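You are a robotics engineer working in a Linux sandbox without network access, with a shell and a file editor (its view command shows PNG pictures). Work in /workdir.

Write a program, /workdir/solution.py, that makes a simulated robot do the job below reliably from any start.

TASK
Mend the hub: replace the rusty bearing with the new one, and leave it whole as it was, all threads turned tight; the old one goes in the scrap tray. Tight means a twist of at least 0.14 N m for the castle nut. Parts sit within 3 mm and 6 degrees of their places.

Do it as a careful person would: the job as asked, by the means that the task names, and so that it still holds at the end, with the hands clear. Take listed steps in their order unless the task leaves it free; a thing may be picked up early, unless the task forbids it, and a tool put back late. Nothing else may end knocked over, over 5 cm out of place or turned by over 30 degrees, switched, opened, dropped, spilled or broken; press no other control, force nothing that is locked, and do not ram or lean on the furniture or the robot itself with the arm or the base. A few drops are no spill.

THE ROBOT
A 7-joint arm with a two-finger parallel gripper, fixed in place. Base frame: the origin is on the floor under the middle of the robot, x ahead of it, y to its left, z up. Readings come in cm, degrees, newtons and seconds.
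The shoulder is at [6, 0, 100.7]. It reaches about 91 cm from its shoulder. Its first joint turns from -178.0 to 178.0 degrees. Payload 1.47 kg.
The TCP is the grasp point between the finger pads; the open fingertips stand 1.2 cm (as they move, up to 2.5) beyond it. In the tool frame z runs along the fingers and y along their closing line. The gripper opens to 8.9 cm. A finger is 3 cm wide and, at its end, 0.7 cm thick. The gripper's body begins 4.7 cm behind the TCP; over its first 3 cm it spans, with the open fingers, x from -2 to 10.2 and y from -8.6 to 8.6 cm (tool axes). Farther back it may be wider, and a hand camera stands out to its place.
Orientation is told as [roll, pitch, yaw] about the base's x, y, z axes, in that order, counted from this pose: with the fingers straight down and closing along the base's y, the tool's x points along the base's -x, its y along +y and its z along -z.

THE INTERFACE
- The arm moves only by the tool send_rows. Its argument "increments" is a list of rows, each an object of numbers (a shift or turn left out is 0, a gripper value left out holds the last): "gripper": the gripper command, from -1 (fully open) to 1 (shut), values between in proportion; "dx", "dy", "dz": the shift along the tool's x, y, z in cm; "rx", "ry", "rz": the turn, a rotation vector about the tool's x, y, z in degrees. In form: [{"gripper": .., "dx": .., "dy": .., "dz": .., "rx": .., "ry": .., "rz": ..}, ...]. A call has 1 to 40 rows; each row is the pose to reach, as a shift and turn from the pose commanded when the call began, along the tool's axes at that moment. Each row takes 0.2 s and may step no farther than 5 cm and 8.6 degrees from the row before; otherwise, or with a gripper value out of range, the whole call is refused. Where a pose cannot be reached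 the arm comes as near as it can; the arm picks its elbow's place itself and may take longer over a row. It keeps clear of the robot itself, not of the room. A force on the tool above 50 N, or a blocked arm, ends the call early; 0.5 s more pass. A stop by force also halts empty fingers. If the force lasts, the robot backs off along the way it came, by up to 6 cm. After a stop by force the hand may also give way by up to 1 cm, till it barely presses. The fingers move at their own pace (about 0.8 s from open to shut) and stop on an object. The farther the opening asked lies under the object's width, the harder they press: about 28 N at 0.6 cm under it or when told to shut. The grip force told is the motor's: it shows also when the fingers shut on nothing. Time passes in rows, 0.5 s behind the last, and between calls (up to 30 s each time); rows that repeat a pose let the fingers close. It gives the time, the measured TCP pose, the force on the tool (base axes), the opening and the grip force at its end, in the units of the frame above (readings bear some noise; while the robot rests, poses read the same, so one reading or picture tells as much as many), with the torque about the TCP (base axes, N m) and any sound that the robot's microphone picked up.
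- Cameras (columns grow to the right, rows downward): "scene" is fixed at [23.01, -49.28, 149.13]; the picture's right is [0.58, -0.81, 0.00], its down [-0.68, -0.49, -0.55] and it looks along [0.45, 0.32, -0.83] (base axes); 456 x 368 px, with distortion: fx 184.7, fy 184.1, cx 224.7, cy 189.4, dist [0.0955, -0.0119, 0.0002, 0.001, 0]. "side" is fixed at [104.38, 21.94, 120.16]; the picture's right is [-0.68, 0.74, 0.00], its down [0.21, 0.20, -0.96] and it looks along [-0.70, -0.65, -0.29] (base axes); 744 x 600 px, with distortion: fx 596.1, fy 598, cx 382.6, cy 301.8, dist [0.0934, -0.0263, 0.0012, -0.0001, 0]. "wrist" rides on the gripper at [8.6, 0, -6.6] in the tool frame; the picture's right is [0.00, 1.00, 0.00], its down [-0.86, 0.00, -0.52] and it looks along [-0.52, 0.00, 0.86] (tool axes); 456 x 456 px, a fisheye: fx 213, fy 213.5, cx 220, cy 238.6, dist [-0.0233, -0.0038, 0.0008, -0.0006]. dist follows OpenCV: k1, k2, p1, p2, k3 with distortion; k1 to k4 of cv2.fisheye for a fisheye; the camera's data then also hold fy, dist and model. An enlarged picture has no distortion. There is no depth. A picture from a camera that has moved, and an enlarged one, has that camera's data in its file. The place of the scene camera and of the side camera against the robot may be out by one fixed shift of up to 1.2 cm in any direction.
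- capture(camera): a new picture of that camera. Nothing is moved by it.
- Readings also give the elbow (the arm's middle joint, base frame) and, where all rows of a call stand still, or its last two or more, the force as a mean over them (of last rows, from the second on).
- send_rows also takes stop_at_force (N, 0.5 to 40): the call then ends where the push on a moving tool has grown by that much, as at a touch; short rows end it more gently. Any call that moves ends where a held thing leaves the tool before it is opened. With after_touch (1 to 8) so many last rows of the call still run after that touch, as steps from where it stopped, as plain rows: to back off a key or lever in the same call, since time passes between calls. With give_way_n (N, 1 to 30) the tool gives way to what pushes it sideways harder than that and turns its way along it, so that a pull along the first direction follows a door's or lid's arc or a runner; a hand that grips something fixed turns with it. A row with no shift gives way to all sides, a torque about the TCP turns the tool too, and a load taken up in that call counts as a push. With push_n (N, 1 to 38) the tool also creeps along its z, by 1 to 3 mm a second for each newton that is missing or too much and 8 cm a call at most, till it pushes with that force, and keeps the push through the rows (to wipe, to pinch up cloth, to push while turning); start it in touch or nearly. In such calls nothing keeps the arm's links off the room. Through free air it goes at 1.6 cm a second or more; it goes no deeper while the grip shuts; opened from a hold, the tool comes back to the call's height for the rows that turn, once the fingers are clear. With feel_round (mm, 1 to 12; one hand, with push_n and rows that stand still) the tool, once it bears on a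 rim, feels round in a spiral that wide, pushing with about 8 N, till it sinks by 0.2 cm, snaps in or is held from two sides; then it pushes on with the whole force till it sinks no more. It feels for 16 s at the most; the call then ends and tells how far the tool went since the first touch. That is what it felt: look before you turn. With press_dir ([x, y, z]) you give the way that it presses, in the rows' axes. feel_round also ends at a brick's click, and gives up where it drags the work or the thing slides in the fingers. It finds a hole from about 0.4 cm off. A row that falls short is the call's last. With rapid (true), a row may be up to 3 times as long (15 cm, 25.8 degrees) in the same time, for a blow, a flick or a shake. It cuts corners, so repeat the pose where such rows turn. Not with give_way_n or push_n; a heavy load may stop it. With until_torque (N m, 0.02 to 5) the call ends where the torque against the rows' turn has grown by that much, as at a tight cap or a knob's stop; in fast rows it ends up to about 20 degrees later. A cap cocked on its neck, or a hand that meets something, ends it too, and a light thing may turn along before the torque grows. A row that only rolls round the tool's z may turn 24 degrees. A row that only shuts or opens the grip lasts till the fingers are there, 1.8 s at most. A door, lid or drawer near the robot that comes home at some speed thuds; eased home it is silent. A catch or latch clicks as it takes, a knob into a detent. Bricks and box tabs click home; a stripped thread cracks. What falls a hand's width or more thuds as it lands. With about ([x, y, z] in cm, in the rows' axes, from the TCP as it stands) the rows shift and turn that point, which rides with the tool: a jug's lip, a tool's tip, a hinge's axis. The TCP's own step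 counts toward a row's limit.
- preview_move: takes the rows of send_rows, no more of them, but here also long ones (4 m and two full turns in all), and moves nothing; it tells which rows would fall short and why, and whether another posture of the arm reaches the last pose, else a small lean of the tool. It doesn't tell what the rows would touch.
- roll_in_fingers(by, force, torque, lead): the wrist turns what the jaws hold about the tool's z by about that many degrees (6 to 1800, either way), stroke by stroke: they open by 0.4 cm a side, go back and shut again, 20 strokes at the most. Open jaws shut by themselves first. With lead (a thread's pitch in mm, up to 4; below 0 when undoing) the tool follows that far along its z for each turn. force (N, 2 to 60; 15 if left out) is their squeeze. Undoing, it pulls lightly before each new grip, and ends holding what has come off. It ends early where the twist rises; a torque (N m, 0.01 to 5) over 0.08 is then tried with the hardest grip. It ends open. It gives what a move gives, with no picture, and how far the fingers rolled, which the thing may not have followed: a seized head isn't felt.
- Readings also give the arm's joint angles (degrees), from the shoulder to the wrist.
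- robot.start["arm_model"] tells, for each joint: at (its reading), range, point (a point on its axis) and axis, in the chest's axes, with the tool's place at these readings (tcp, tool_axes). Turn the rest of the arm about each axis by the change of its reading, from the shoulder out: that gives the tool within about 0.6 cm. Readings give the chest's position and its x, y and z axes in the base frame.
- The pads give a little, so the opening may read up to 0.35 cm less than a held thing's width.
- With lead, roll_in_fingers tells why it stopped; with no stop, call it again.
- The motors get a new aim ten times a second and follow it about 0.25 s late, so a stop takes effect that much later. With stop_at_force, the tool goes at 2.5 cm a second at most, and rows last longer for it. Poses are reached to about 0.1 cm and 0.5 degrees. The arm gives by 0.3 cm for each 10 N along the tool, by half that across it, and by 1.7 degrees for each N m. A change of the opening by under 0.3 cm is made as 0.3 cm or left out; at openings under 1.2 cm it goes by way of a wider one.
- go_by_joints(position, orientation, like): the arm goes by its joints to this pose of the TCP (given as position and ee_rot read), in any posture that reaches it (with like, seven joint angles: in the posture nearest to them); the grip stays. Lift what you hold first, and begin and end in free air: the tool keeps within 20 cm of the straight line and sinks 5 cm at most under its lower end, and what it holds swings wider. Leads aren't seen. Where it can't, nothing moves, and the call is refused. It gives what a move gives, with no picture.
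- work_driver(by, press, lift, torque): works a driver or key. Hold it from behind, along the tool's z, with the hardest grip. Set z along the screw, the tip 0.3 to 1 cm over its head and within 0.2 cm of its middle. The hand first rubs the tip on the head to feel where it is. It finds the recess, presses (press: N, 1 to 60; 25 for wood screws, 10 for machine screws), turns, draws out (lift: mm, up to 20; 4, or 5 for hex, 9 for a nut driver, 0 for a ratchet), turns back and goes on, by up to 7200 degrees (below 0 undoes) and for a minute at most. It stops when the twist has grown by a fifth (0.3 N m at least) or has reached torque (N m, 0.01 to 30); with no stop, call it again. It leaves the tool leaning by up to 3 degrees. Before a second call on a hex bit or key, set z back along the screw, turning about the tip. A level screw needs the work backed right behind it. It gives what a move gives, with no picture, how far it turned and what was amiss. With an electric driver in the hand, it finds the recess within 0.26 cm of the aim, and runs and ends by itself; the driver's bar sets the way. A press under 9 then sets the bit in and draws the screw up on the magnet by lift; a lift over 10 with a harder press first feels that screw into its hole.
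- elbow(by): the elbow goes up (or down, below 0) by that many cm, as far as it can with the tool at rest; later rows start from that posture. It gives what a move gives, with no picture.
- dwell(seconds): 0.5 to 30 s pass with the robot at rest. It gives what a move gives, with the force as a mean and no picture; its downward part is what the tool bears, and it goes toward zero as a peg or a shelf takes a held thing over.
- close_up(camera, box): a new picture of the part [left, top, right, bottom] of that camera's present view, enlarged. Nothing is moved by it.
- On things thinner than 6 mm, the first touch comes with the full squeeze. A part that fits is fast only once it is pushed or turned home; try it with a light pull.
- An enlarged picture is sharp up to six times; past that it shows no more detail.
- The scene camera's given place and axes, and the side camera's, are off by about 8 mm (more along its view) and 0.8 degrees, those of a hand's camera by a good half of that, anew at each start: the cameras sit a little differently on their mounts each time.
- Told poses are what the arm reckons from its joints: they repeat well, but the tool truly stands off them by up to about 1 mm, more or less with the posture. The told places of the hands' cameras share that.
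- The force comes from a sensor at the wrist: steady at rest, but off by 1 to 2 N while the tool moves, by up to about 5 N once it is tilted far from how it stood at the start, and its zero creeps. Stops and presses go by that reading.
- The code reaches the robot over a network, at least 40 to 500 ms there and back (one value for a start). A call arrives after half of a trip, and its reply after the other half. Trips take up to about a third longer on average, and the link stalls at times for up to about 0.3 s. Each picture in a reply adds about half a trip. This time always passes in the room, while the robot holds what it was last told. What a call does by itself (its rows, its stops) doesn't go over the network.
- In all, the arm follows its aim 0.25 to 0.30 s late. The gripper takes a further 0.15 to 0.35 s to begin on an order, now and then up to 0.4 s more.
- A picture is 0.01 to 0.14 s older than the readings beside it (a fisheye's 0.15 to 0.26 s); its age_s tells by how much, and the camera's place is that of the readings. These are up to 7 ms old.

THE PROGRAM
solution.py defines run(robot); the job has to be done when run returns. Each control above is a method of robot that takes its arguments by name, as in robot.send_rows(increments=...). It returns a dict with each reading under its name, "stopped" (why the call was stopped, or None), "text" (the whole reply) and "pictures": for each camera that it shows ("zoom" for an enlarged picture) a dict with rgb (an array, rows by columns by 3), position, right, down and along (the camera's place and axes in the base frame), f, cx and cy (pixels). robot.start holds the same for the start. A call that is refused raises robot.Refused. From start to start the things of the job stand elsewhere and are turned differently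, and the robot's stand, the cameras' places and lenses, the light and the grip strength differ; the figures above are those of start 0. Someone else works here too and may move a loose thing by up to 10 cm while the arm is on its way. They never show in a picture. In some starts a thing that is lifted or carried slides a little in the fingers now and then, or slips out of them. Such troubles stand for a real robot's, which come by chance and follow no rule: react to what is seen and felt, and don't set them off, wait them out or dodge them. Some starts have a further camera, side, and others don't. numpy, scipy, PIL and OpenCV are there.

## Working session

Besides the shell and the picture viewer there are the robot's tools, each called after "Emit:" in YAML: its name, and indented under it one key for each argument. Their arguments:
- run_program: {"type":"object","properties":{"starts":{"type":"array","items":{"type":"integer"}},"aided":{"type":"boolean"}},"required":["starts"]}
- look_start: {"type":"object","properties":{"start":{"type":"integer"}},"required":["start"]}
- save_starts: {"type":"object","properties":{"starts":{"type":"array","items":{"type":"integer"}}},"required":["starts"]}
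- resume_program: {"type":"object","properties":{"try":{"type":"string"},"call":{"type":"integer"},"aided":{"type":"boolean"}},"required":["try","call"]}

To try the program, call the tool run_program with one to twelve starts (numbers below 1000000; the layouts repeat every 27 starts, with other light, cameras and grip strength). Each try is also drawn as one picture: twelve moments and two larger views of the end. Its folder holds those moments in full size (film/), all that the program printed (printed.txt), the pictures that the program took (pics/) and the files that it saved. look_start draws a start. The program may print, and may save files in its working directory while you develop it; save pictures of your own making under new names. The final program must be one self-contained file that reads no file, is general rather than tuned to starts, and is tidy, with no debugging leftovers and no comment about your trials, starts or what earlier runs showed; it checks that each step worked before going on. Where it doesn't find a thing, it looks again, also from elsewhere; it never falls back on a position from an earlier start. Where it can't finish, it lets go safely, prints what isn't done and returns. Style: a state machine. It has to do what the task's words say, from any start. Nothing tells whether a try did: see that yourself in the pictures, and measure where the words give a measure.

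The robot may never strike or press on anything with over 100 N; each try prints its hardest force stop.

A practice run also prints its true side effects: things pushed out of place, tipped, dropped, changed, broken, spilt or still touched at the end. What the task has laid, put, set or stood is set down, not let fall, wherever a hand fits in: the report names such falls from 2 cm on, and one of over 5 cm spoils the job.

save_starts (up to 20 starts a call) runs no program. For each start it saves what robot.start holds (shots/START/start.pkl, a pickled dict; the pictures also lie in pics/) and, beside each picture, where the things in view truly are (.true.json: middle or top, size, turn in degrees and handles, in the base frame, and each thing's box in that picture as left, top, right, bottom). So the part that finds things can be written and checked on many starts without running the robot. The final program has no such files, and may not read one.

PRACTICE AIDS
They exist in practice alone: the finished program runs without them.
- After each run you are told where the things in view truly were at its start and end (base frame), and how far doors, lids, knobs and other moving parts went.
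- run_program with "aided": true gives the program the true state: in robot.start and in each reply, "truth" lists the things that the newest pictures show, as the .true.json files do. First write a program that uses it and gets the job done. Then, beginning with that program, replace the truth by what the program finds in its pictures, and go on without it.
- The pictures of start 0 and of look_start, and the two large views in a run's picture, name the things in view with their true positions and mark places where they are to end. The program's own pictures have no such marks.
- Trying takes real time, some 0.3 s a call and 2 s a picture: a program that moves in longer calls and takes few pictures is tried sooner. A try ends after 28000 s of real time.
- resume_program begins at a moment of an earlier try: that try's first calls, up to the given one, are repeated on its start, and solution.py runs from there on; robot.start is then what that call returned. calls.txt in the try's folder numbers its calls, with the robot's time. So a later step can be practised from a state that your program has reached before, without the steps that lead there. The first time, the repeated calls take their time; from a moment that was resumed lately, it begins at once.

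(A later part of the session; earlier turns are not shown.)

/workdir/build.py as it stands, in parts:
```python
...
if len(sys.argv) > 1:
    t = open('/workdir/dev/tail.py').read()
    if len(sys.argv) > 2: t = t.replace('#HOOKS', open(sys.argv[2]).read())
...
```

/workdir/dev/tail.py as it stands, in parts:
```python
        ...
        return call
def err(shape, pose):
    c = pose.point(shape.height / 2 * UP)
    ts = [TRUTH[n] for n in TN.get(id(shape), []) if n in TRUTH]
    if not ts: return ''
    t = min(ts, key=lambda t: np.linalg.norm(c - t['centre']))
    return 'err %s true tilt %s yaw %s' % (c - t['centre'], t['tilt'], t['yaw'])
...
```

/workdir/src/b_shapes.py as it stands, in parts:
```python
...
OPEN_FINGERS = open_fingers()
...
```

```bash
cd /workdir; python - <<'E'
s=open('dev/tail.py').read()
s=s.replace("def err(shape, pose):\n","def err(shape, pose):\n    if shape is OPEN_FINGERS: return ''\n")
open('dev/tail.py','w').write(s)
E
python build.py dev; cat src/a_geometry.py src/b_shapes.py src/c_vision.py
```

```text
2030 lines
"""Replace the hub's rusty inner bearing.

The robot finds the hub, calibrates its wrist camera on it and maps the bench. It takes off the dust
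cap and the castle nut, lifts off the hub with the outer bearing and the washers riding in it, lays
the rusty bearing in the scrap tray, seats the new one and builds everything up again. Each state
looks before it acts and checks what it did; a part that was dropped or moved is searched for.

Lengths are in cm, angles in degrees, forces in N.
"""
import collections
import contextlib
import copy
import dataclasses
import functools
import itertools
import math

import cv2
import numpy as np
from scipy.spatial.transform import Rotation

# ---------------------------------------------------------------- geometry

UP = np.array([0.0, 0.0, 1.0])
FLAT = np.array([1.0, 1.0, 0.0])
TOOL_ZERO = np.diag([-1.0, 1.0, -1.0])


def unit(v):
    return v / (np.linalg.norm(v, axis=-1, keepdims=True) + 1e-12)


def turn(rotation_vector):
    """Rotation matrix of a rotation vector in degrees."""
    return Rotation.from_rotvec(rotation_vector, degrees=True).as_matrix()


def toward(heading):
    return np.array([math.cos(math.radians(heading)), math.sin(math.radians(heading)), 0.0])


def heading_of(v):
    return math.degrees(math.atan2(v[1], v[0]))


def wrap(angle, period=360.0):
    return (angle + period / 2) % period - period / 2


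def apart(a, b):
    """Distance seen from above."""
    return float(np.linalg.norm((np.asarray(a) - b)[:2]))


def at_height(point, z):
    return np.array([point[0], point[1], z], float)


def attitude(heading, tilt=0.0):
    """Tool axes: fingers down, camera toward the heading, fingertips swung that way by the tilt."""
    s, c = math.sin(math.radians(tilt)), math.cos(math.radians(tilt))
    x, z = c * toward(heading) + s * UP, s * toward(heading) - c * UP
    return np.column_stack([x, np.cross(z, x), z])


def axes_of(ee_rot):
    return Rotation.from_euler('xyz', ee_rot, degrees=True).as_matrix() @ TOOL_ZERO


def ee_rot_of(axes):
    return Rotation.from_matrix(axes @ TOOL_ZERO).as_euler('xyz', degrees=True).tolist()


# ------------------------------------------------------------------ shapes

FULL_OPENING = 8.9
CAMERA_PLACE = np.array([8.6, 0.0, -6.6])


def fingertip(width):
    """How far the fingertips stand beyond the TCP."""
    return float(np.interp(width, [0, 2, 4, 5, 6, 7, 8.9], [2.45, 2.5, 2.4, 2.27, 2.08, 1.84, 1.2]))


def hand_boxes(width, margin=0.0):
    """The hand as boxes in the tool's axes; the wrist and the camera come last."""
    half, tip = width / 2, fingertip(width)
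    boxes = []
    for x, y, z in ((1.5, (half, half + 0.75), (tip - 1.2, tip)),
                    (1.6, (half, half + 1.5), (tip - 4.0, tip - 1.2)),
                    (1.5, (half - 0.3, half + 2.4), (-3.2, tip - 4.0)),
                    (1.2, (min(half, 2.0), half + 3.6), (-4.6, -3.2)),
                    (0.8, (5.0, min(half + 4.9, 8.6)), (-8.0, -4.2))):
        boxes += [([-x, y[0], z[0]], [x, y[1], z[1]]), ([-x, -y[1], z[0]], [x, -y[0], z[1]])]
    boxes += [([-2.7, -5.4, -8.0], [2.7, 5.4, -4.55]), ([-3.6, -5.4, -15.0], [3.6, 5.4, -8.0]),
              ([-5.7, -2.5, -12.6], [-3.0, 2.5, -7.2]), ([-4.5, -4.5, -24.0], [4.5, 4.5, -15.0]),
              ([7.0, -1.6, -10.5], [11.0, 1.6, -4.7])]
    return [(np.array(low) - margin, np.array(high) + margin) for low, high in boxes]


@functools.lru_cache(maxsize=None)
def hand_points(width):
    """Points that fill the hand."""
    boxes = [np.meshgrid(*(np.linspace(a, b, int((b - a) / 0.6) + 2) for a, b in zip(low, high)))
             for low, high in hand_boxes(width)]
    return np.vstack([np.stack(box, axis=-1).reshape(-1, 3) for box in boxes])


class Shape:
    """A turned part: its outline as (radius, height) corners, and which of them show as rings.

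    Walls are the pairs of corners whose sides show. Studs are (ring radius, radius, foot, top).
    """

    def __init__(self, outline, rings, walls=(), studs=None):
        self.outline = np.array(outline, float)
        self.radius, self.height = self.outline.max(0)
        self.bore = self.outline[:, 0].min()
        self.walls = [self.outline[list(pair)] for pair in walls]
        self.studs = studs
        self.solid = np.zeros((int(self.height * 50) + 3, int(self.radius * 50) + 3), np.uint8)
        cv2.fillPoly(self.solid, [np.round(self.outline * 50).astype(np.int32)], 1)
        self.solid = cv2.erode(self.solid, np.ones((3, 3), np.uint8))
        circles = [(np.array([0, 0, h]), r) for r, h in self.outline[list(rings)]]
        if studs:
            circles += [(studs[0] * toward(a) + studs[3] * UP, studs[1] * 0.8) for a in (45, 135, 225, 315)]
        self.points, self.directions = map(np.vstack, zip(*(self.ring(*c) for c in circles)))
        self.discs = circles
        self.hull = np.vstack([self.ring(h * UP, r)[0] for r, h in self.outline])

    @staticmethod
    def ring(middle, radius):
        spokes = np.array([toward(a) for a in np.linspace(0, 360, int(16 + 18 * radius), endpoint=False)])
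        return middle + radius * spokes, np.cross(UP, spokes)

    @staticmethod
    def line(a, b):
        steps = np.linspace(0.1, 0.9, max(2, int(np.linalg.norm(b - a) / 0.2)))[:, None]
        return a + steps * (b - a), np.tile(unit(b - a), (len(steps), 1))

    def contains(self, points):
        r = (np.hypot(points[..., 0], points[..., 1]) * 50 + 0.5).astype(int)
        h = np.floor(points[..., 2] * 50 + 0.5).astype(int)
        rows, columns = self.solid.shape
        inside = (h > 0) & (self.solid[np.clip(h, 0, rows - 1), np.minimum(r, columns - 1)] > 0)
        if self.studs:
            ring, radius, foot, top = self.studs
            off = np.abs(points[..., :2]) - ring * math.sqrt(0.5)
            inside |= ((np.hypot(off[..., 0], off[..., 1]) < radius) & (points[..., 2] > foot)
                       & (points[..., 2] < top - 0.03))
        return inside

    def hides(self, points, eye):
        """Which points the shape covers, seen from the eye (all in the shape's frame)."""
        rays = unit(eye - points)
        nearest = np.einsum('ij,ij->i', self.height / 2 * UP - points, rays)[:, None]
        span = math.hypot(self.radius, self.height / 2)
        steps = np.linspace(0, 1, 70) ** 1.5 * np.minimum(2 * span, np.maximum(nearest + span, 0))
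        steps += np.maximum(nearest - span, 0.06)
        return self.contains(points[:, None] + steps[..., None] * rays[:, None]).any(1)

    def edges(self, eye):
        parts = [(self.points, self.directions)]
        for (r0, h0), (r1, h1) in self.walls:
            lean = (r0 + (r1 - r0) / (h1 - h0) * (eye[2] - h0)) / (math.hypot(*eye[:2]) + 1e-9)
            for side in (-1, 1) if abs(lean) < 0.9 else ():
                spoke = toward(heading_of(eye) + side * math.degrees(math.acos(lean)))
                parts.append(self.line(r0 * spoke + h0 * UP, r1 * spoke + h1 * UP))
        points, directions = map(np.vstack, zip(*parts))
        seen = ~self.hides(points, eye)
        return points[seen], directions[seen]


class Stamped(Shape):
    """A flat part with a round hole: slabs of (corners, foot, top) that stand on one another."""

    def __init__(self, slabs, bore):
        self.radius = max(np.linalg.norm(corners, axis=1).max() for corners, _, _ in slabs)
        self.height, self.bore, self.walls = slabs[-1][2], bore, ()
        self.tops = np.zeros((201, 201), np.float32)
        parts = [self.ring(h * UP, bore) for h in (0, slabs[0][2])]
        for corners, foot, top in slabs:
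            cv2.fillPoly(self.tops, [np.round(corners[:, :2] * 50 + 100).astype(np.int32)], top)
            for a, b in zip(corners, np.roll(corners, 1, axis=0)):
                parts.append(self.line(a + top * UP, b + top * UP))
                if top - foot > 0.4:
                    parts.append(self.line(a + foot * UP, a + top * UP))
                if top - foot > 0.8:
                    parts.append(self.line(a + foot * UP, b + foot * UP))
        cv2.circle(self.tops, (100, 100), round(bore * 50), 0, -1)
        self.tops = cv2.erode(self.tops, np.ones((3, 3), np.uint8))
        self.points, self.directions = map(np.vstack, zip(*parts))
        self.discs = [(self.height * UP, self.radius)]
        self.hull = self.points

    def contains(self, points):
        x, y = (np.clip(points[..., i] * 50 + 100.5, 0, 200).astype(int) for i in (0, 1))
        return (points[..., 2] > 0.02) & (points[..., 2] < self.tops[y, x] - 0.02)


class Wire(Shape):
    """Straight edges that nothing hides."""

    def __init__(self, lines):
        self.points, self.directions = map(np.vstack, zip(*(self.line(a, b) for a, b in lines)))

    def edges(self, eye):
        return self.points, self.directions


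def open_fingers():
    """Their outline as the wrist camera sees it, in the tool's axes."""
    pad = [(-1.42, 4.44, -2.4), (-1.42, 4.44, 1.12), (1.42, 4.44, 1.12)]
    back = [(1.5, 4.6, 1.12), (1.5, 5.16, 1.12), (1.5, 5.16, -0.3)]
    paths = [np.multiply(corners, [1, side, 1]) for corners in (pad, back) for side in (1, -1)]
    return Wire([line for path in paths for line in zip(path, path[1:])])


def castle_nut():
    slabs = [(np.array([1.385 * toward(a) for a in range(30, 390, 60)]), 0, 1.07)]
    tooth = np.array([[0.88, -0.265, 0], [1.12, -0.265, 0], [1.12, 0.265, 0], [0.88, 0.265, 0]])
    return Stamped(slabs + [(tooth @ turn(a * UP), 1.07, 1.58) for a in range(0, 360, 60)], 0.87)


def toothed_washer():
    tooth = ((1.31, -13), (1.57, -2), (1.57, 2), (1.31, 13))
    return Stamped([(np.array([r * toward(a + b) for a in range(0, 360, 30) for r, b in tooth]), 0, 0.2)], 0.84)


OPEN_FINGERS = open_fingers()
CAP = Shape([(2.55, 0), (2.78, 0), (2.78, 0.15), (2.68, 0.2), (2.49, 4.1), (1.5, 4.3), (0, 4.4), (0, 4.25),
             (2.4, 3.95)], rings=(0, 1, 2, 4), walls=[(3, 4)])
NUT = castle_nut()
LOCK_WASHER = toothed_washer()
WASHER = Shape([(0.85, 0), (1.92, 0), (1.92, 0.3), (0.85, 0.3)], rings=(1, 2, 3))
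OUTER_BEARING = Shape([(1.1, 0), (1.56, 0), (1.56, 0.09), (1.78, 0.09), (1.96, 1.5), (1.96, 1.65), (1.76, 1.65),
                       (1.76, 1.7), (1.0, 1.7), (1.0, 0.1)], rings=(0, 1, 3, 5, 7, 8), walls=[(3, 4)])
BEARING = Shape([(1.29, 0), (2.27, 0), (2.27, 0.15), (2.09, 1.51), (1.88, 1.51), (1.88, 1.6), (1.29, 1.6)],
                rings=(0, 1, 3, 5, 6), walls=[(2, 3)])
HUB = Shape([(2.42, 0), (2.74, 0), (2.74, 1.45), (6.17, 1.45), (6.17, 2.2), (2.74, 2.2), (2.74, 5.9), (2.5, 5.9),
             (2.5, 6.5), (2.08, 6.5)], rings=(0, 1, 3, 4, 6, 9), walls=[(1, 2), (5, 6)], studs=(4.99, 0.52, 2.2, 4.5))
FLANGE_FOOT, FLANGE_TOP = HUB.outline[3:5, 1]
NOSE_RADIUS = HUB.outline[8, 0]
RIDERS = Shape([(0.85, 5.8), (1.97, 5.8), (1.97, 8.0), (0.85, 8.0)], rings=(2,))  # what rides in the hub
SPINDLE = Shape([(0, 0), (1.7, 0), (1.7, 3.4), (1.24, 3.4), (1.24, 5.2), (0.98, 7.5), (0.98, 10.1), (0.8, 10.25),
                 (0.8, 12.8), (0.66, 12.95), (0, 12.95)], rings=(8, 9), walls=[(7, 8)])
THREAD_PITCH = 1.5  # mm
PLATE_REACH, PLATE_HEIGHT = 9.0, 0.8
BLOCK_REACH, BLOCK_HEIGHT = 2.9, 2.6
TRAY_SIZE, TRAY_RIM, TRAY_FLOOR = np.array([13.0, 11.0]), 3.0, 0.4


# ------------------------------------------------------------------ vision

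FISHEYE_REACH = 1.02  # radians off the axis within which the wrist camera is used
EDGE_CONTRAST = 14.0  # Lab difference at which an edge counts half


class View:
    """A picture with its camera model and, for the wrist camera, the hand's pose and opening."""

    def __init__(self, picture, hand=None, mount_error=np.zeros(6)):
        self.rgb = np.asarray(picture['rgb'], np.uint8)
        self.told_eye = np.array(picture['position'], float)
        self.told_axes = unit(np.array([picture[k] for k in ('right', 'down', 'along')], float))
        self.focal = np.array([picture['f'], picture.get('fy', picture['f'])])
        self.middle = np.array([picture['cx'], picture['cy']])
        self.fisheye = picture.get('model') == 'fisheye'
        self.dist = list(picture.get('dist', [0.0] * 4))
        self.hand = hand
        self.edge_maps = {}
        self.remount(mount_error)

    def remount(self, error):
        """Correct the told camera pose by a shift and a turn in the tool's axes."""
        tool = self.hand[1] if self.hand else np.eye(3)
        self.eye = self.told_eye + tool @ error[:3]
        self.axes = self.told_axes @ turn(tool @ error[3:]).T

    def project(self, points):
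        d = (points - self.eye) @ self.axes.T
        r = np.hypot(d[..., 0], d[..., 1]) + 1e-9
        k = self.dist
        if self.fisheye:
            t = np.minimum(np.arctan2(r, d[..., 2]), 1.5)
            q = t * t
            image_r = t * (1 + q * (k[0] + q * (k[1] + q * (k[2] + q * k[3]))))
        else:
            t = np.minimum(r / np.maximum(d[..., 2], 1e-3), 2.5)
            image_r = t * (1 + t * t * (k[0] + t * t * k[1]))
        return self.middle + self.focal * d[..., :2] * (image_r / r)[..., None]

    def shows(self, points):
        """Which points lie in the picture and are not behind the hand."""
        px = self.project(points)
        seen = np.all((px > 2) & (px < np.array(self.rgb.shape[1::-1]) - 3), axis=-1)
        if self.fisheye:
            seen &= unit(points - self.eye) @ self.axes[2] > math.cos(FISHEYE_REACH)
        if self.hand:
            position, axes, width = self.hand
            eye = (self.eye - position) @ axes
            ray = (points - position) @ axes - eye
            for low, high in hand_boxes(width, margin=0.15)[:-2]:
                a, b = (low - eye) / (ray + 1e-9), (high - eye) / (ray + 1e-9)
                enter, leave = np.minimum(a, b).max(-1), np.maximum(a, b).min(-1)
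                seen &= ~((enter < leave) & (enter > 0) & (enter < 1))
        return seen

    def sample(self, image, points):
        """Values of an image of this view at an array (rows, columns, 3) of points."""
        return cv2.remap(image, self.project(points).astype(np.float32), None, cv2.INTER_LINEAR)

    def edge_map(self, blur):
        """Edge strength (0 to 1) times the cosine and sine of twice the edge's direction."""
        if blur not in self.edge_maps:
            smooth = cv2.GaussianBlur(cv2.cvtColor(self.rgb.astype(np.float32) / 255, cv2.COLOR_RGB2Lab), (0, 0), blur)
            gx, gy = (cv2.Sobel(smooth, cv2.CV_32F, *d) * (blur + 1) * 0.3 for d in ((1, 0), (0, 1)))
            xx, xy, yy = (gx * gx).sum(2), (gx * gy).sum(2), (gy * gy).sum(2)
            size = np.sqrt(xx + yy) + 1e-6
            self.edge_maps[blur] = np.dstack([xx - yy, 2 * xy]) / (size * (size + EDGE_CONTRAST))[..., None]
        return self.edge_maps[blur]


class Pose:
    """Where a part is: the middle of its underside, its axes, and how well pictures bear that out."""

    def __init__(self, origin, axes=np.eye(3), score=0.0):
        self.origin, self.axes, self.score = np.array(origin, float), axes, score

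    def point(self, local):
        return self.origin + np.asarray(local, float) @ self.axes.T

    def local(self, points):
        return (points - self.origin) @ self.axes

    def moved(self, twist):
        return Pose(self.origin + twist[:3], turn(twist[3:]) @ self.axes, self.score)

    @property
    def tilt(self):
        return math.degrees(math.acos(np.clip(self.axes[2, 2], -1, 1)))

    @property
    def yaw(self):
        return heading_of(self.axes[:, 0])


def visible_edges(view, shape, pose, others=()):
    """Points and directions of the shape's edges that the view can show."""
    points, directions = shape.edges(pose.local(view.eye))
    points, directions = pose.point(points), directions @ pose.axes.T
    seen = view.shows(points)
    for other, where in others:
        seen &= ~other.hides(where.local(points), where.local(view.eye))
    return points[seen], directions[seen]


def fit(views, shape, pose, freedoms, others=(), rounds=4):
    """Lay the shape's edges on those in the views.

    Each freedom is a twist (shift, turn) that spans the range to be searched. The search narrows
    from round to round while the pictures are looked at more sharply.
    """
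    random = np.random.default_rng(0)
    freedoms = np.array(freedoms, float)
    spread = 1.0
    for left in range(rounds - 1, -1, -1):
        terms = []
        for view in views:
            points, directions = visible_edges(view, shape, pose, others)
            if len(points) < 12:
                continue
            px = view.project(points)
            along = unit(view.project(points + 0.01 * directions) - px)
            normal = np.column_stack([along[:, 1] ** 2 - along[:, 0] ** 2, -2 * along[:, 0] * along[:, 1]])
            shifts = np.array([view.project(pose.moved(0.01 * f).point(pose.local(points))) - px for f in freedoms])
            shifts = (100 * shifts).astype(np.float32)
            reach = spread * np.linalg.norm(shifts, axis=2).mean(1).max()
            blur = int(np.clip(2 ** round(math.log2(max(reach / 10, 1))), 1, 4)) if left else 1
            terms.append((view.edge_map(blur), px.astype(np.float32), shifts, normal.astype(np.float32)))
        if not terms:
            return Pose(pose.origin, pose.axes)
        best, size = np.zeros(len(freedoms)), spread
        for count in (900, 200, 120, 120):
            steps = best + size * random.uniform(-1, 1, (count, len(freedoms)))
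            steps[0] = best
            scores = sum(np.einsum('snk,nk->s', cv2.remap(edges, px + np.tensordot(
                steps.astype(np.float32), shifts, 1), None, cv2.INTER_LINEAR), normal)
                for edges, px, shifts, normal in terms)
            best, size = steps[np.argmax(scores)], size * 0.4
        pose = pose.moved(best @ freedoms)
        pose.score = float(scores.max() / sum(len(term[1]) for term in terms))
        spread *= 0.3
    return pose


def best_of(poses):
    return max(poses, key=lambda pose: pose.score)


def fit_turned(views, shape, pose, freedoms, period, others=()):
    """The same for a shape that may stand turned about its axis, and looks alike after each period."""
    if not period:
        return fit(views, shape, pose, freedoms, others)
    axis = pose.axes[:, 2]
    starts = [pose.moved(np.r_[0, 0, 0, angle * axis]) for angle in np.arange(-period / 2, period / 2, 10)]
    return best_of(fit(views, shape, start, freedoms + spins(5 * axis), others) for start in starts)


def slides(*shifts):
    return [np.r_[s, 0, 0, 0] for s in shifts]


def spins(*turns):
    return [np.r_[0, 0, 0, t] for t in turns]


def level(reach):
    return slides([reach, 0, 0], [0, reach, 0])


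def across(view, point, reach, depth):
    """Freedoms across the line of sight and along it."""
    ray = unit(point - view.eye)
    side = unit(np.cross(ray, view.axes[0]))
    return slides(reach * side, reach * np.cross(ray, side), depth * ray)


def silhouette(view, shape, pose):
    """A row of points behind the shape that it covers in this view."""
    middle = pose.point(shape.height / 2 * UP)
    side, down, back = (f[:3] for f in across(view, middle, 1.3 * shape.radius, shape.radius + shape.height))
    steps = np.linspace(-1, 1, 21)
    points = (middle + back + steps[:, None, None] * side + steps[:, None] * down).reshape(-1, 3)
    return points[shape.hides(pose.local(points), pose.local(view.eye))][None]


def seen_tcp(view):
    """Where a wide view puts the TCP, in the tool's axes, by the outline of the fully open fingers."""
    frame, view = Pose(*view.hand[:2]), copy.copy(view)
    view.hand = None
    pose = fit([view], OPEN_FINGERS, frame, slides(*1.8 * frame.axes.T) + spins(*0.7 * frame.axes.T), rounds=5)
    return frame.local(pose.origin)


def mount_error(views, sightings, tcp):
    """The wrist camera's mounting error and the place of one fixed point seen in several views.

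    The sightings and the TCP are as the camera sees them when taken as told. Also gives the greatest miss in cm.
    """
    def effect(tool, ray):
        return np.hstack([tool, np.cross(tool.T, ray).T * math.pi / 180])

    rows = [np.eye(6, 9) / 0.45, effect(np.eye(3), tcp - CAMERA_PLACE) @ np.eye(6, 9) / 0.025]
    misses = [np.zeros(6), -tcp / 0.025]
    for view, seen in zip(views, sightings):
        ray = seen - view.eye
        weight = (np.eye(3) - 0.75 * np.outer(unit(ray), unit(ray))) / 0.04
        rows.append(weight @ np.hstack([effect(view.hand[1], ray), -np.eye(3)]))
        misses.append(-weight @ seen)
    rows, misses = np.vstack(rows), np.concatenate(misses)
    solution = np.linalg.lstsq(rows, misses, rcond=None)[0]
    return solution[:6], solution[6:], 0.04 * float(np.abs(rows @ solution - misses)[6:].max())


def grid(middle, half, cell):
    steps = np.arange(-half, half + cell / 2, cell)
    return np.stack(np.broadcast_arrays(middle[0] + steps[:, None], middle[1] + steps, middle[2]), axis=-1)


def disc(radius, cell):
    steps = np.arange(-int(radius / cell), int(radius / cell) + 1) * cell
    return (np.hypot(steps[:, None], steps) <= radius + 1e-6).astype(np.uint8)


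def colour_mask(view, colour, bench_rgb):
    """Pixels of a named colour, judged against the bench's so that the light does not matter."""
    ratio = np.log((cv2.GaussianBlur(view.rgb.astype(np.float32), (0, 0), 1) + 2) / (bench_rgb + 2))
    light = ratio[..., 1].astype(np.float32)
    red, blue = ratio[..., 0] - light, ratio[..., 2] - light
    masks = {'green': (red < -0.22) & (blue < 0.2) & (light > -2.2),
             'red': (red > 0.7) & (blue > -0.15),
             'rust': (red > 0.35) & (blue < -0.3) & (light < -0.65),
             'blue': (red < -0.2) & (blue > 0.35),
             'black': (light < -0.75) & (np.abs(red) < 0.25) & (blue > -0.15),
             'brass': (blue < -0.28) & (red > -0.1) & (red < 0.45)}
    if colour in masks:
        return masks[colour].astype(np.float32)
    slope = np.hypot(cv2.Sobel(light, cv2.CV_32F, 1, 0), cv2.Sobel(light, cv2.CV_32F, 0, 1)) / 8
    thing = (np.hypot(red, blue) > 0.1) | (light < -0.8) | (light > 0.35) | (slope > 0.06)
    bare = 1 - cv2.morphologyEx(thing.astype(np.uint8), cv2.MORPH_CLOSE, np.ones((5, 5), np.uint8))
    _, labels, stats, _ = cv2.connectedComponentsWithStats(bare, connectivity=4)
    thing = (bare == 0) | (stats[labels, cv2.CC_STAT_AREA] < 500)
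    if colour == 'steel':
        thing &= ~masks['green'] & (blue - red > -0.15)
    return thing.astype(np.float32)


def colour_share(views, colour, bench_rgb, points):
    """For each point, the share of the views that show it in this colour."""
    seen = [view.shows(points) for view in views]
    hits = sum(s * view.sample(colour_mask(view, colour, bench_rgb), points) for s, view in zip(seen, views))
    return np.float32(hits / np.maximum(sum(seen), 1))


def patches(share, points, radius, least):
    """Places where the share is high over a disc of this radius and low around it, with their strength."""
    cell = points[1, 0, 0] - points[0, 0, 0]
    inner, outer = disc(radius, cell), disc(radius + 2.0, cell)
    inside, around = (cv2.filter2D(share, -1, k.astype(np.float32)) for k in (inner, outer))
    strength = inside / inner.sum() - (around - inside) / (outer.sum() - inner.sum())
    strength = cv2.GaussianBlur(strength, (0, 0), 1)
    peaks = np.argwhere((strength == cv2.dilate(strength, outer)) & (strength > least))
    return sorted(((points[i, j], float(strength[i, j])) for i, j in peaks), key=lambda peak: -peak[1])
```

```bash
cd /workdir; cat src/d_bench.py src/e_arm.py
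```

```text
# ------------------------------------------------------------------- parts

LEAST_TILT, MOST_TILT = -12.0, 58.0     # of the hand near the bench
PINCH_TILT = 6.0                        # the pads' corners get a better hold of a washer than their ends


@dataclasses.dataclass(eq=False)
class Part:
    """A loose part, how it is gripped and what is known of it."""

    name: str
    shape: Shape
    colour: str
    seat: float             # height of its underside over the bench when it is mounted
    width: float            # opening of the fingers that hold it
    grip_height: float      # height of the fingertips over its underside; below 0 they feel for what it lies on
    least_score: float      # a fit below this is something else
    period: float = 0.0     # it looks the same after this turn; 0 for a round part
    phase: float = 0.0      # heading, from its yaw, that suits the fingers
    lies: tuple = (0, 25, 50, 68, 83, 90, 97, 114, 135, 158, 180)   # tilts about which it may come to rest
    spares: tuple = (1.6, 0.8)      # how much wider than it the fingers may open
    makeshift: tuple = (0, 25, 45)  # tilts of the hand that will do to move it elsewhere
    touch: float = 3.0      # force that tells that it has been set down
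    faces: tuple = (1,)     # which ways up it may be laid down
    pose: Pose = None
    last_seen: np.ndarray = None

    @property
    def thin(self):
        return self.grip_height < 0

    def middle(self, pose):
        return pose.point(self.shape.height / 2 * UP)

    def lowest(self, pose):
        return float(pose.point(self.shape.hull)[:, 2].min())

    def highest(self, pose):
        return float(pose.point(self.shape.hull)[:, 2].max())

    def not_below(self, pose, z):
        return pose.moved(np.r_[max(z - self.lowest(pose), 0) * UP, 0, 0, 0])

    def resting(self, tilt, place, heading=0.0, spin=0.0):
        """Its pose when it lies on a place, spun about its axis and with its top tilted toward the heading."""
        pose = Pose(np.zeros(3), turn(heading * UP) @ turn([0, tilt, 0]) @ turn(spin * UP))
        return Pose(place - at_height(self.middle(pose), self.lowest(pose)), pose.axes)

    def upright(self, pose):
        return pose.tilt < 45

    def levelness(self, axes):
        return max(face * axes[2, 2] for face in self.faces)

    def on_side(self, pose):
        return not self.upright(pose) and pose.tilt < 135

    def span(self, pose, heading):
        """How wide it stands between the open fingers."""
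        return float(np.ptp(pose.point(self.shape.hull) @ toward(heading + 90))) if self.on_side(pose) else self.width

    def grip_width(self, pose, heading):
        """How wide it is once the pads have squared it up, by its faces or by its rim."""
        return self.shape.height if abs(toward(heading + 90) @ pose.axes[:, 2]) > 0.7 else self.width

    def grip_pose(self, pose, heading, tilt):
        """Where the hand takes it: by the pads' corner if the hand is or will be slanted."""
        axes, middle = attitude(heading, tilt), self.middle(pose)
        s, c = axes[2, 0], -axes[2, 2]
        offset = -min(1.05, 0.6 * self.shape.radius) if tilt > 0 or not self.upright(pose) else 0.0
        if self.thin:
            offset = -1.2 * np.sign(tilt)
        tips = middle[2] - self.shape.height / 2 + (self.grip_height if self.upright(pose) else 0.2)
        if self.on_side(pose):
            tips = self.lowest(pose) + 0.2
        depth = fingertip(self.grip_width(pose, heading)) + (tips - middle[2] + offset * s + 1.5 * abs(s)) / c
        return middle - axes @ [offset, 0, depth], axes

    def ways(self, ahead, tilt):
        """Headings and tilts of the hand at which it can be taken, each with what speaks against it."""
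        pose = self.pose
        if self.on_side(pose):
            crowns = [heading_of(face * pose.axes[:, 2]) for face in self.faces]
            return ([way for crown in crowns for way in ((crown, LEAST_TILT, 0), (crown + 180, MOST_TILT - 4, 0.8))]
                    + [(crowns[0] + a, t, 2) for a in range(0, 360, 90) for t in self.makeshift])
        headings = (pose.yaw + self.phase if self.period else ahead) + np.arange(0, 360, self.period or 15)
        wanted = tilt if self.levelness(pose.axes) > 0 else LEAST_TILT
        askew = 4 * np.abs([toward(h + 90) @ pose.axes[:, 2] for h in headings])
        return [(h, t, a + 2 * (t != wanted)) for h, a in zip(headings, askew) for t in {wanted, *self.makeshift}]


class Hub(Part):
    """It is taken by its nose, also when it leans on something; once fallen over, it has to be tipped back."""

    def upright(self, pose):
        return pose.tilt < 70

    def ways(self, ahead, tilt):
        ways = super().ways(ahead, tilt) if self.upright(self.pose) else []
        return [(h, t, drawback + 12 * (1 + attitude(h, t)[:, 2] @ self.pose.axes[:, 2])) for h, t, drawback in ways]

    def flange_grips(self, rim):
        """Poses of the hand that take the flange by its faces, between the studs and toward this side of its rim."""
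        pose, axis = self.pose, self.pose.axes[:, 2]
        spokes = [pose.axes @ toward(a) for a in range(0, 360, 90)]
        tips = [pose.point((FLANGE_FOOT + FLANGE_TOP) / 2 * UP) + 4.1 * spoke for spoke in spokes if spoke @ rim > 0.6]
        backs = [turn(lean * axis) @ rim for lean in (0, 30, -30)]
        return [(tip + fingertip(0) * back, np.column_stack([np.cross(back, y), y, -back]))
                for back in backs for tip in tips for y in (axis, -axis)]


# ------------------------------------------------------------- bench model

class Bench:
    """How high things stand around the spindle, seen from above."""

    CELL = 0.5
    MARGINS = (0.0, 0.5, 1.0, 1.5)

    def __init__(self, foot):
        self.z = foot[2]
        self.foot = foot
        self.points = grid(foot, 44, self.CELL)
        self.clutter = np.zeros(self.points.shape[:2], np.float32)
        self.tray = None

    def cells(self, points):
        index = np.round((points[..., :2] - self.points[0, 0, :2]) / self.CELL).astype(int)
        index = np.clip(index, 0, len(self.clutter) - 1)
        return index[..., 0], index[..., 1]

    def distances(self, middle):
        return np.linalg.norm(self.points[..., :2] - middle[:2], axis=-1)

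    def carve(self, views, bench_rgb):
        """A place is free from that height on where some view shows bare bench through it."""
        masks = [colour_mask(view, 'thing', bench_rgb) for view in views]
        filled = np.ones(self.clutter.shape, bool)
        self.clutter[:] = 0
        for height in (0.3, *range(1, 10), *range(10, 30, 2)):
            points = self.points[filled][None] + height * UP
            free = sum(view.shows(points) & (view.sample(mask, points) < 0.5) for view, mask in zip(views, masks))
            filled[filled] = free[0] == 0
            self.clutter[filled] = height + 0.7
            if not filled.any():
                break
        self.clutter = cv2.morphologyEx(self.clutter, cv2.MORPH_CLOSE, disc(1.0, self.CELL))
        self.clutter[(self.distances(self.foot) <= PLATE_REACH) & (self.clutter > 0)] = PLATE_HEIGHT
        self.clutter[self.distances(self.foot) <= BLOCK_REACH] = BLOCK_HEIGHT

    def seen_bare(self, place):
        """Whether the bench goes on around a place: beyond its edge, nothing shows bare bench."""
        return np.mean(self.clutter[self.distances(place) < 4] < 8) > 0.9

    def in_tray(self, points, margin=0.0):
        return np.all(np.abs(self.tray.local(points)[..., :2]) <= TRAY_SIZE / 2 + margin, axis=-1)

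    def pinches_tray(self, position, axes, opening):
        """Whether fingers that close here would take the tray's wall between them."""
        sweep = (-1.4, 0, 1.4), np.linspace(-0.5, 0.5, 9) * opening, fingertip(opening) - np.arange(3)
        points = position + np.array(list(itertools.product(*sweep))) @ axes.T
        inside = self.in_tray(points[points[:, 2] < self.z + TRAY_RIM], -0.15)
        return inside.any() and not inside.all()

    def clearance(self, taken):
        """How far each place lies from those that are taken."""
        return cv2.distanceTransform((~taken).astype(np.uint8), cv2.DIST_L2, 5) * self.CELL

    def forget(self, where):
        """Take something that is known by its shape out of the clutter."""
        self.clutter[where & (self.distances(self.foot) > PLATE_REACH - 0.5)] = 0

    def heights(self, placed):
        """The clutter with the tray and these (shape, pose) pairs standing on it."""
        heights = self.clutter.copy()
        if self.tray:
            heights[self.in_tray(self.points, 0.1)] = TRAY_RIM
            heights[self.in_tray(self.points, -0.5)] = TRAY_FLOOR
        for shape, pose in placed:
            for middle, radius in shape.discs:
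                top = pose.point(middle)[2] - self.z + radius * math.sin(math.radians(pose.tilt))
                covered = self.distances(pose.point(middle)) <= radius + 0.1
                heights[covered] = np.maximum(heights[covered], top)
        return heights

    def grown(self, placed):
        """The heights, widened by each of the margins."""
        heights = self.heights(placed)
        return [cv2.dilate(heights, disc(margin, self.CELL)) for margin in self.MARGINS]

    def underside(self, position, axes, opening):
        """How low the hand hangs over each place."""
        points = position + hand_points(round(opening, 1)) @ axes.T
        lowest = np.full(self.clutter.shape, 99, np.float32)
        np.minimum.at(lowest, self.cells(points), points[:, 2] - self.z)
        return lowest

    def room(self, grown, position, axes, opening):
        """The widest margin that the hand keeps from everything; below 0, the more so the more it is in the way."""
        lowest = self.underside(position, axes, opening)
        overlaps = [np.maximum(heights - lowest, 0)[heights > 0].sum() for heights in grown]
        kept = [margin for margin, overlap in zip(self.MARGINS, overlaps) if overlap == 0]
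        return max(kept, default=-1 - math.log1p(overlaps[0]))


# --------------------------------------------------------------------- arm

USUAL_POSTURES = ([-25, 0, 100, 0, 60, 0], [-25, 0, 130, 0, 60, 0], [0, 0, 100, 0, 60, 0])  # joints 2 to 7
NEAREST, FARTHEST = 33.0, 67.0  # distances from the shoulder between which the hand works freely


class Trouble(Exception):
    """A step did not work."""


class OutOfReach(Trouble):
    """The arm fell short of a pose."""


class Missed(Trouble):
    """The fingers did not get hold of a part."""


class Slipped(Trouble):
    """The held part has left the fingers."""


class Arm:
    """Moves in the base frame, and pictures from the wrist."""

    def __init__(self, robot):
        self.robot = robot
        self.shoulder = np.add(robot.start['chest position'], robot.start['arm_model']['point'][1])
        self.opening = FULL_OPENING
        self.held_width = None
        self.mount_error = np.zeros(6)
        self.note(robot.start, resync=True)
        self.first_view = self.wide_view()

    def note(self, reply, resync=False):
        """Take in a reply; with resync, later moves count from where the tool is."""
        self.reply, self.settled = reply, False
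        self.hand = (np.array(reply['position']), axes_of(reply['ee_rot']), reply['grip_width'])
        if resync:
            self.position, self.axes = self.hand[:2]

    @property
    def frame(self):
        return Pose(*self.hand[:2])

    @property
    def joints(self):
        return self.reply['joint angles']

    def way_to(self, position, axes):
        """Shift and turn in the tool's axes; a roll goes the way that the last joint allows."""
        spin = Rotation.from_matrix(self.axes.T @ axes).as_rotvec(degrees=True)
        angle = np.linalg.norm(spin)
        if abs(spin[2]) > max(0.95 * angle, 90) and abs(self.joints[6] + spin[2]) > 180:
            spin *= 1 - 360 / angle
        return self.axes.T @ (position - self.position), spin

    def row(self, shift, spin):
        values = [1 - 2 * self.opening / FULL_OPENING, *shift, *spin]
        return dict(zip(('gripper', 'dx', 'dy', 'dz', 'rx', 'ry', 'rz'), map(float, values)))

    def can_reach(self, poses):
        rows = [self.row(*self.way_to(*pose)) for pose in poses]
        try:
            return 'fall short' not in self.robot.preview_move(increments=rows)['text']
        except self.robot.Refused:
            return False

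    def send(self, steps, guard=None):
        """Send a row for each (shift, spin). With a guard, a push of that force ends them: tells if one did."""
        rows = [self.row(*step) for step in steps]
        reply = self.robot.send_rows(increments=rows, **({'stop_at_force': guard} if guard else {}))
        short = 'out of reach' in reply['text']
        self.position, self.axes = self.position + self.axes @ steps[-1][0], self.axes @ turn(steps[-1][1])
        self.note(reply, resync=short or bool(reply['stopped']))
        if self.held_width and ('left the tool' in reply['text'] or self.hand[2] < self.held_width - 0.55):
            raise Slipped('the part slipped out of the fingers')
        if short:
            raise OutOfReach('a pose is out of reach')
        if reply['stopped'] and not (guard and 'as much as was asked' in reply['text']):
            raise Trouble(f'the arm was stopped: {reply["stopped"]}')
        return bool(reply['stopped'])

    def move(self, position=None, axes=None, step=4.5, guard=None, rest=1):
        """Go straight to a pose; tells if the guard ended the move."""
        position = self.position if position is None else position
        axes = self.axes if axes is None else axes
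        shift, spin = self.way_to(position, axes)
        count = max(np.linalg.norm(shift) / step, np.linalg.norm(spin) / 8, 0.1)
        count = math.ceil(count if guard else count * math.pi / 2)
        if count + rest > 40:
            half_way = (self.position + position) / 2, self.axes @ turn(spin / 2)
            return self.move(*half_way, step, guard, 0) or self.move(position, axes, step, guard, rest)
        shares = np.arange(1, count + 1) / count
        if not guard:
            shares = (1 - np.cos(shares * math.pi)) / 2
        return self.send([(share * shift, share * spin) for share in [*shares, *[1.0] * rest]], guard)

    def follow(self, poses):
        """Pass through poses that lie close together, a row for each."""
        for first in range(0, len(poses), 30):
            self.send([self.way_to(*pose) for pose in poses[first:first + 30]])

    def trim(self):
        """Take out what the last move missed its aim by."""
        position, axes = self.position, self.axes
        for _ in range(3):
            if np.linalg.norm(self.hand[0] - position) < 0.05:
                break
            self.note(self.reply, resync=True)
            self.move(position, axes, rest=3)

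    def sink(self, z, guard, slow=1.0):
        """Go straight down to a height, the last stretch slowly; tells if a touch ended it."""
        if self.position[2] > z + slow and self.move(at_height(self.position, z + slow), step=0.5, guard=guard + 1):
            return True
        return slow > 0 and self.move(at_height(self.position, z), step=0.15, guard=guard)

    def set_opening(self, opening):
        self.opening = float(np.clip(opening, 0, FULL_OPENING))
        self.move(rest=2)

    def pose_at(self, joints):
        """The tool's pose at these joint angles."""
        model = self.robot.start['arm_model']
        link = Pose(self.robot.start['chest position'])
        for angle, at, point, axis in zip(joints, model['at'], model['point'], model['axis']):
            swing = turn((angle - at) * unit(np.array(axis)))
            link = Pose(link.point(point - swing @ point), link.axes @ swing)
        return link.point(model['tcp']), link.axes @ np.transpose(model['tool_axes'])

    def swing(self, position, axes, like=None):
        """Go by the joints; tells if the robot found a way."""
        posture = {} if like is None else {'like': like.tolist()}
        try:
            reply = self.robot.go_by_joints(position=position.tolist(), orientation=ee_rot_of(axes), **posture)
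        except self.robot.Refused:
            return False
        self.note(reply, resync=True)
        return True

    def go_by_joints(self, position, axes):
        """Go to a pose in free air, with the elbow up and the wrist unwound; by stages if the arm is wound up."""
        postures = [np.array([heading_of(position - self.shoulder), *posture]) for posture in USUAL_POSTURES]
        for stages_left in (4, 3, 2, 1):
            if any(self.swing(position, axes, posture) for posture in postures):
                return
            self.note(self.robot.elbow(by=30), resync=True)
            stage = self.joints + (postures[0] - self.joints) / stages_left
            self.swing(*self.pose_at(stage), stage)
        if not any(self.swing(position, axes, posture) for posture in (*postures, None)):
            raise OutOfReach('the arm finds no way to its goal')

    def roll(self, calls=5, **how):
        """Turn what lies between the fingers until the robot gives a reason to stop; returns its words."""
        for _ in range(calls):
            self.note(self.robot.roll_in_fingers(**how), resync=True)
            if 'stopped:' in self.reply['text']:
                return self.reply['text'].split('stopped:')[1].strip()
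        return 'it turns on and on'

    def settle(self):
        """Let the arm come to rest: a picture is a little older than the readings beside it."""
        if not self.settled:
            self.note(self.robot.dwell(seconds=0.6))
            self.settled = True

    def wide_view(self):
        self.settle()
        return View(self.robot.capture(camera='wrist')['pictures']['wrist'], self.hand, self.mount_error)

    def close_view(self, point, half):
        """An enlarged picture of what lies within half of the point."""
        self.settle()
        first = self.first_view
        point = Pose(*first.hand[:2]).point(self.frame.local(point))
        side, down, _ = (freedom[:3] for freedom in across(first, point, half, 0))
        corners = first.project(point + np.array([side, -side, down, -down]))
        size = np.array(first.rgb.shape[1::-1])
        reach = np.clip(np.ptp(corners, axis=0).max() / 2, size[0] / 12, size[0] / 3.5)
        middle = np.clip(corners.mean(0), reach, size - reach)
        box = [int(v) for v in (*(middle - reach), *(middle + reach))]
        return View(self.robot.close_up(camera='wrist', box=box)['pictures']['zoom'], self.hand, self.mount_error)
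```

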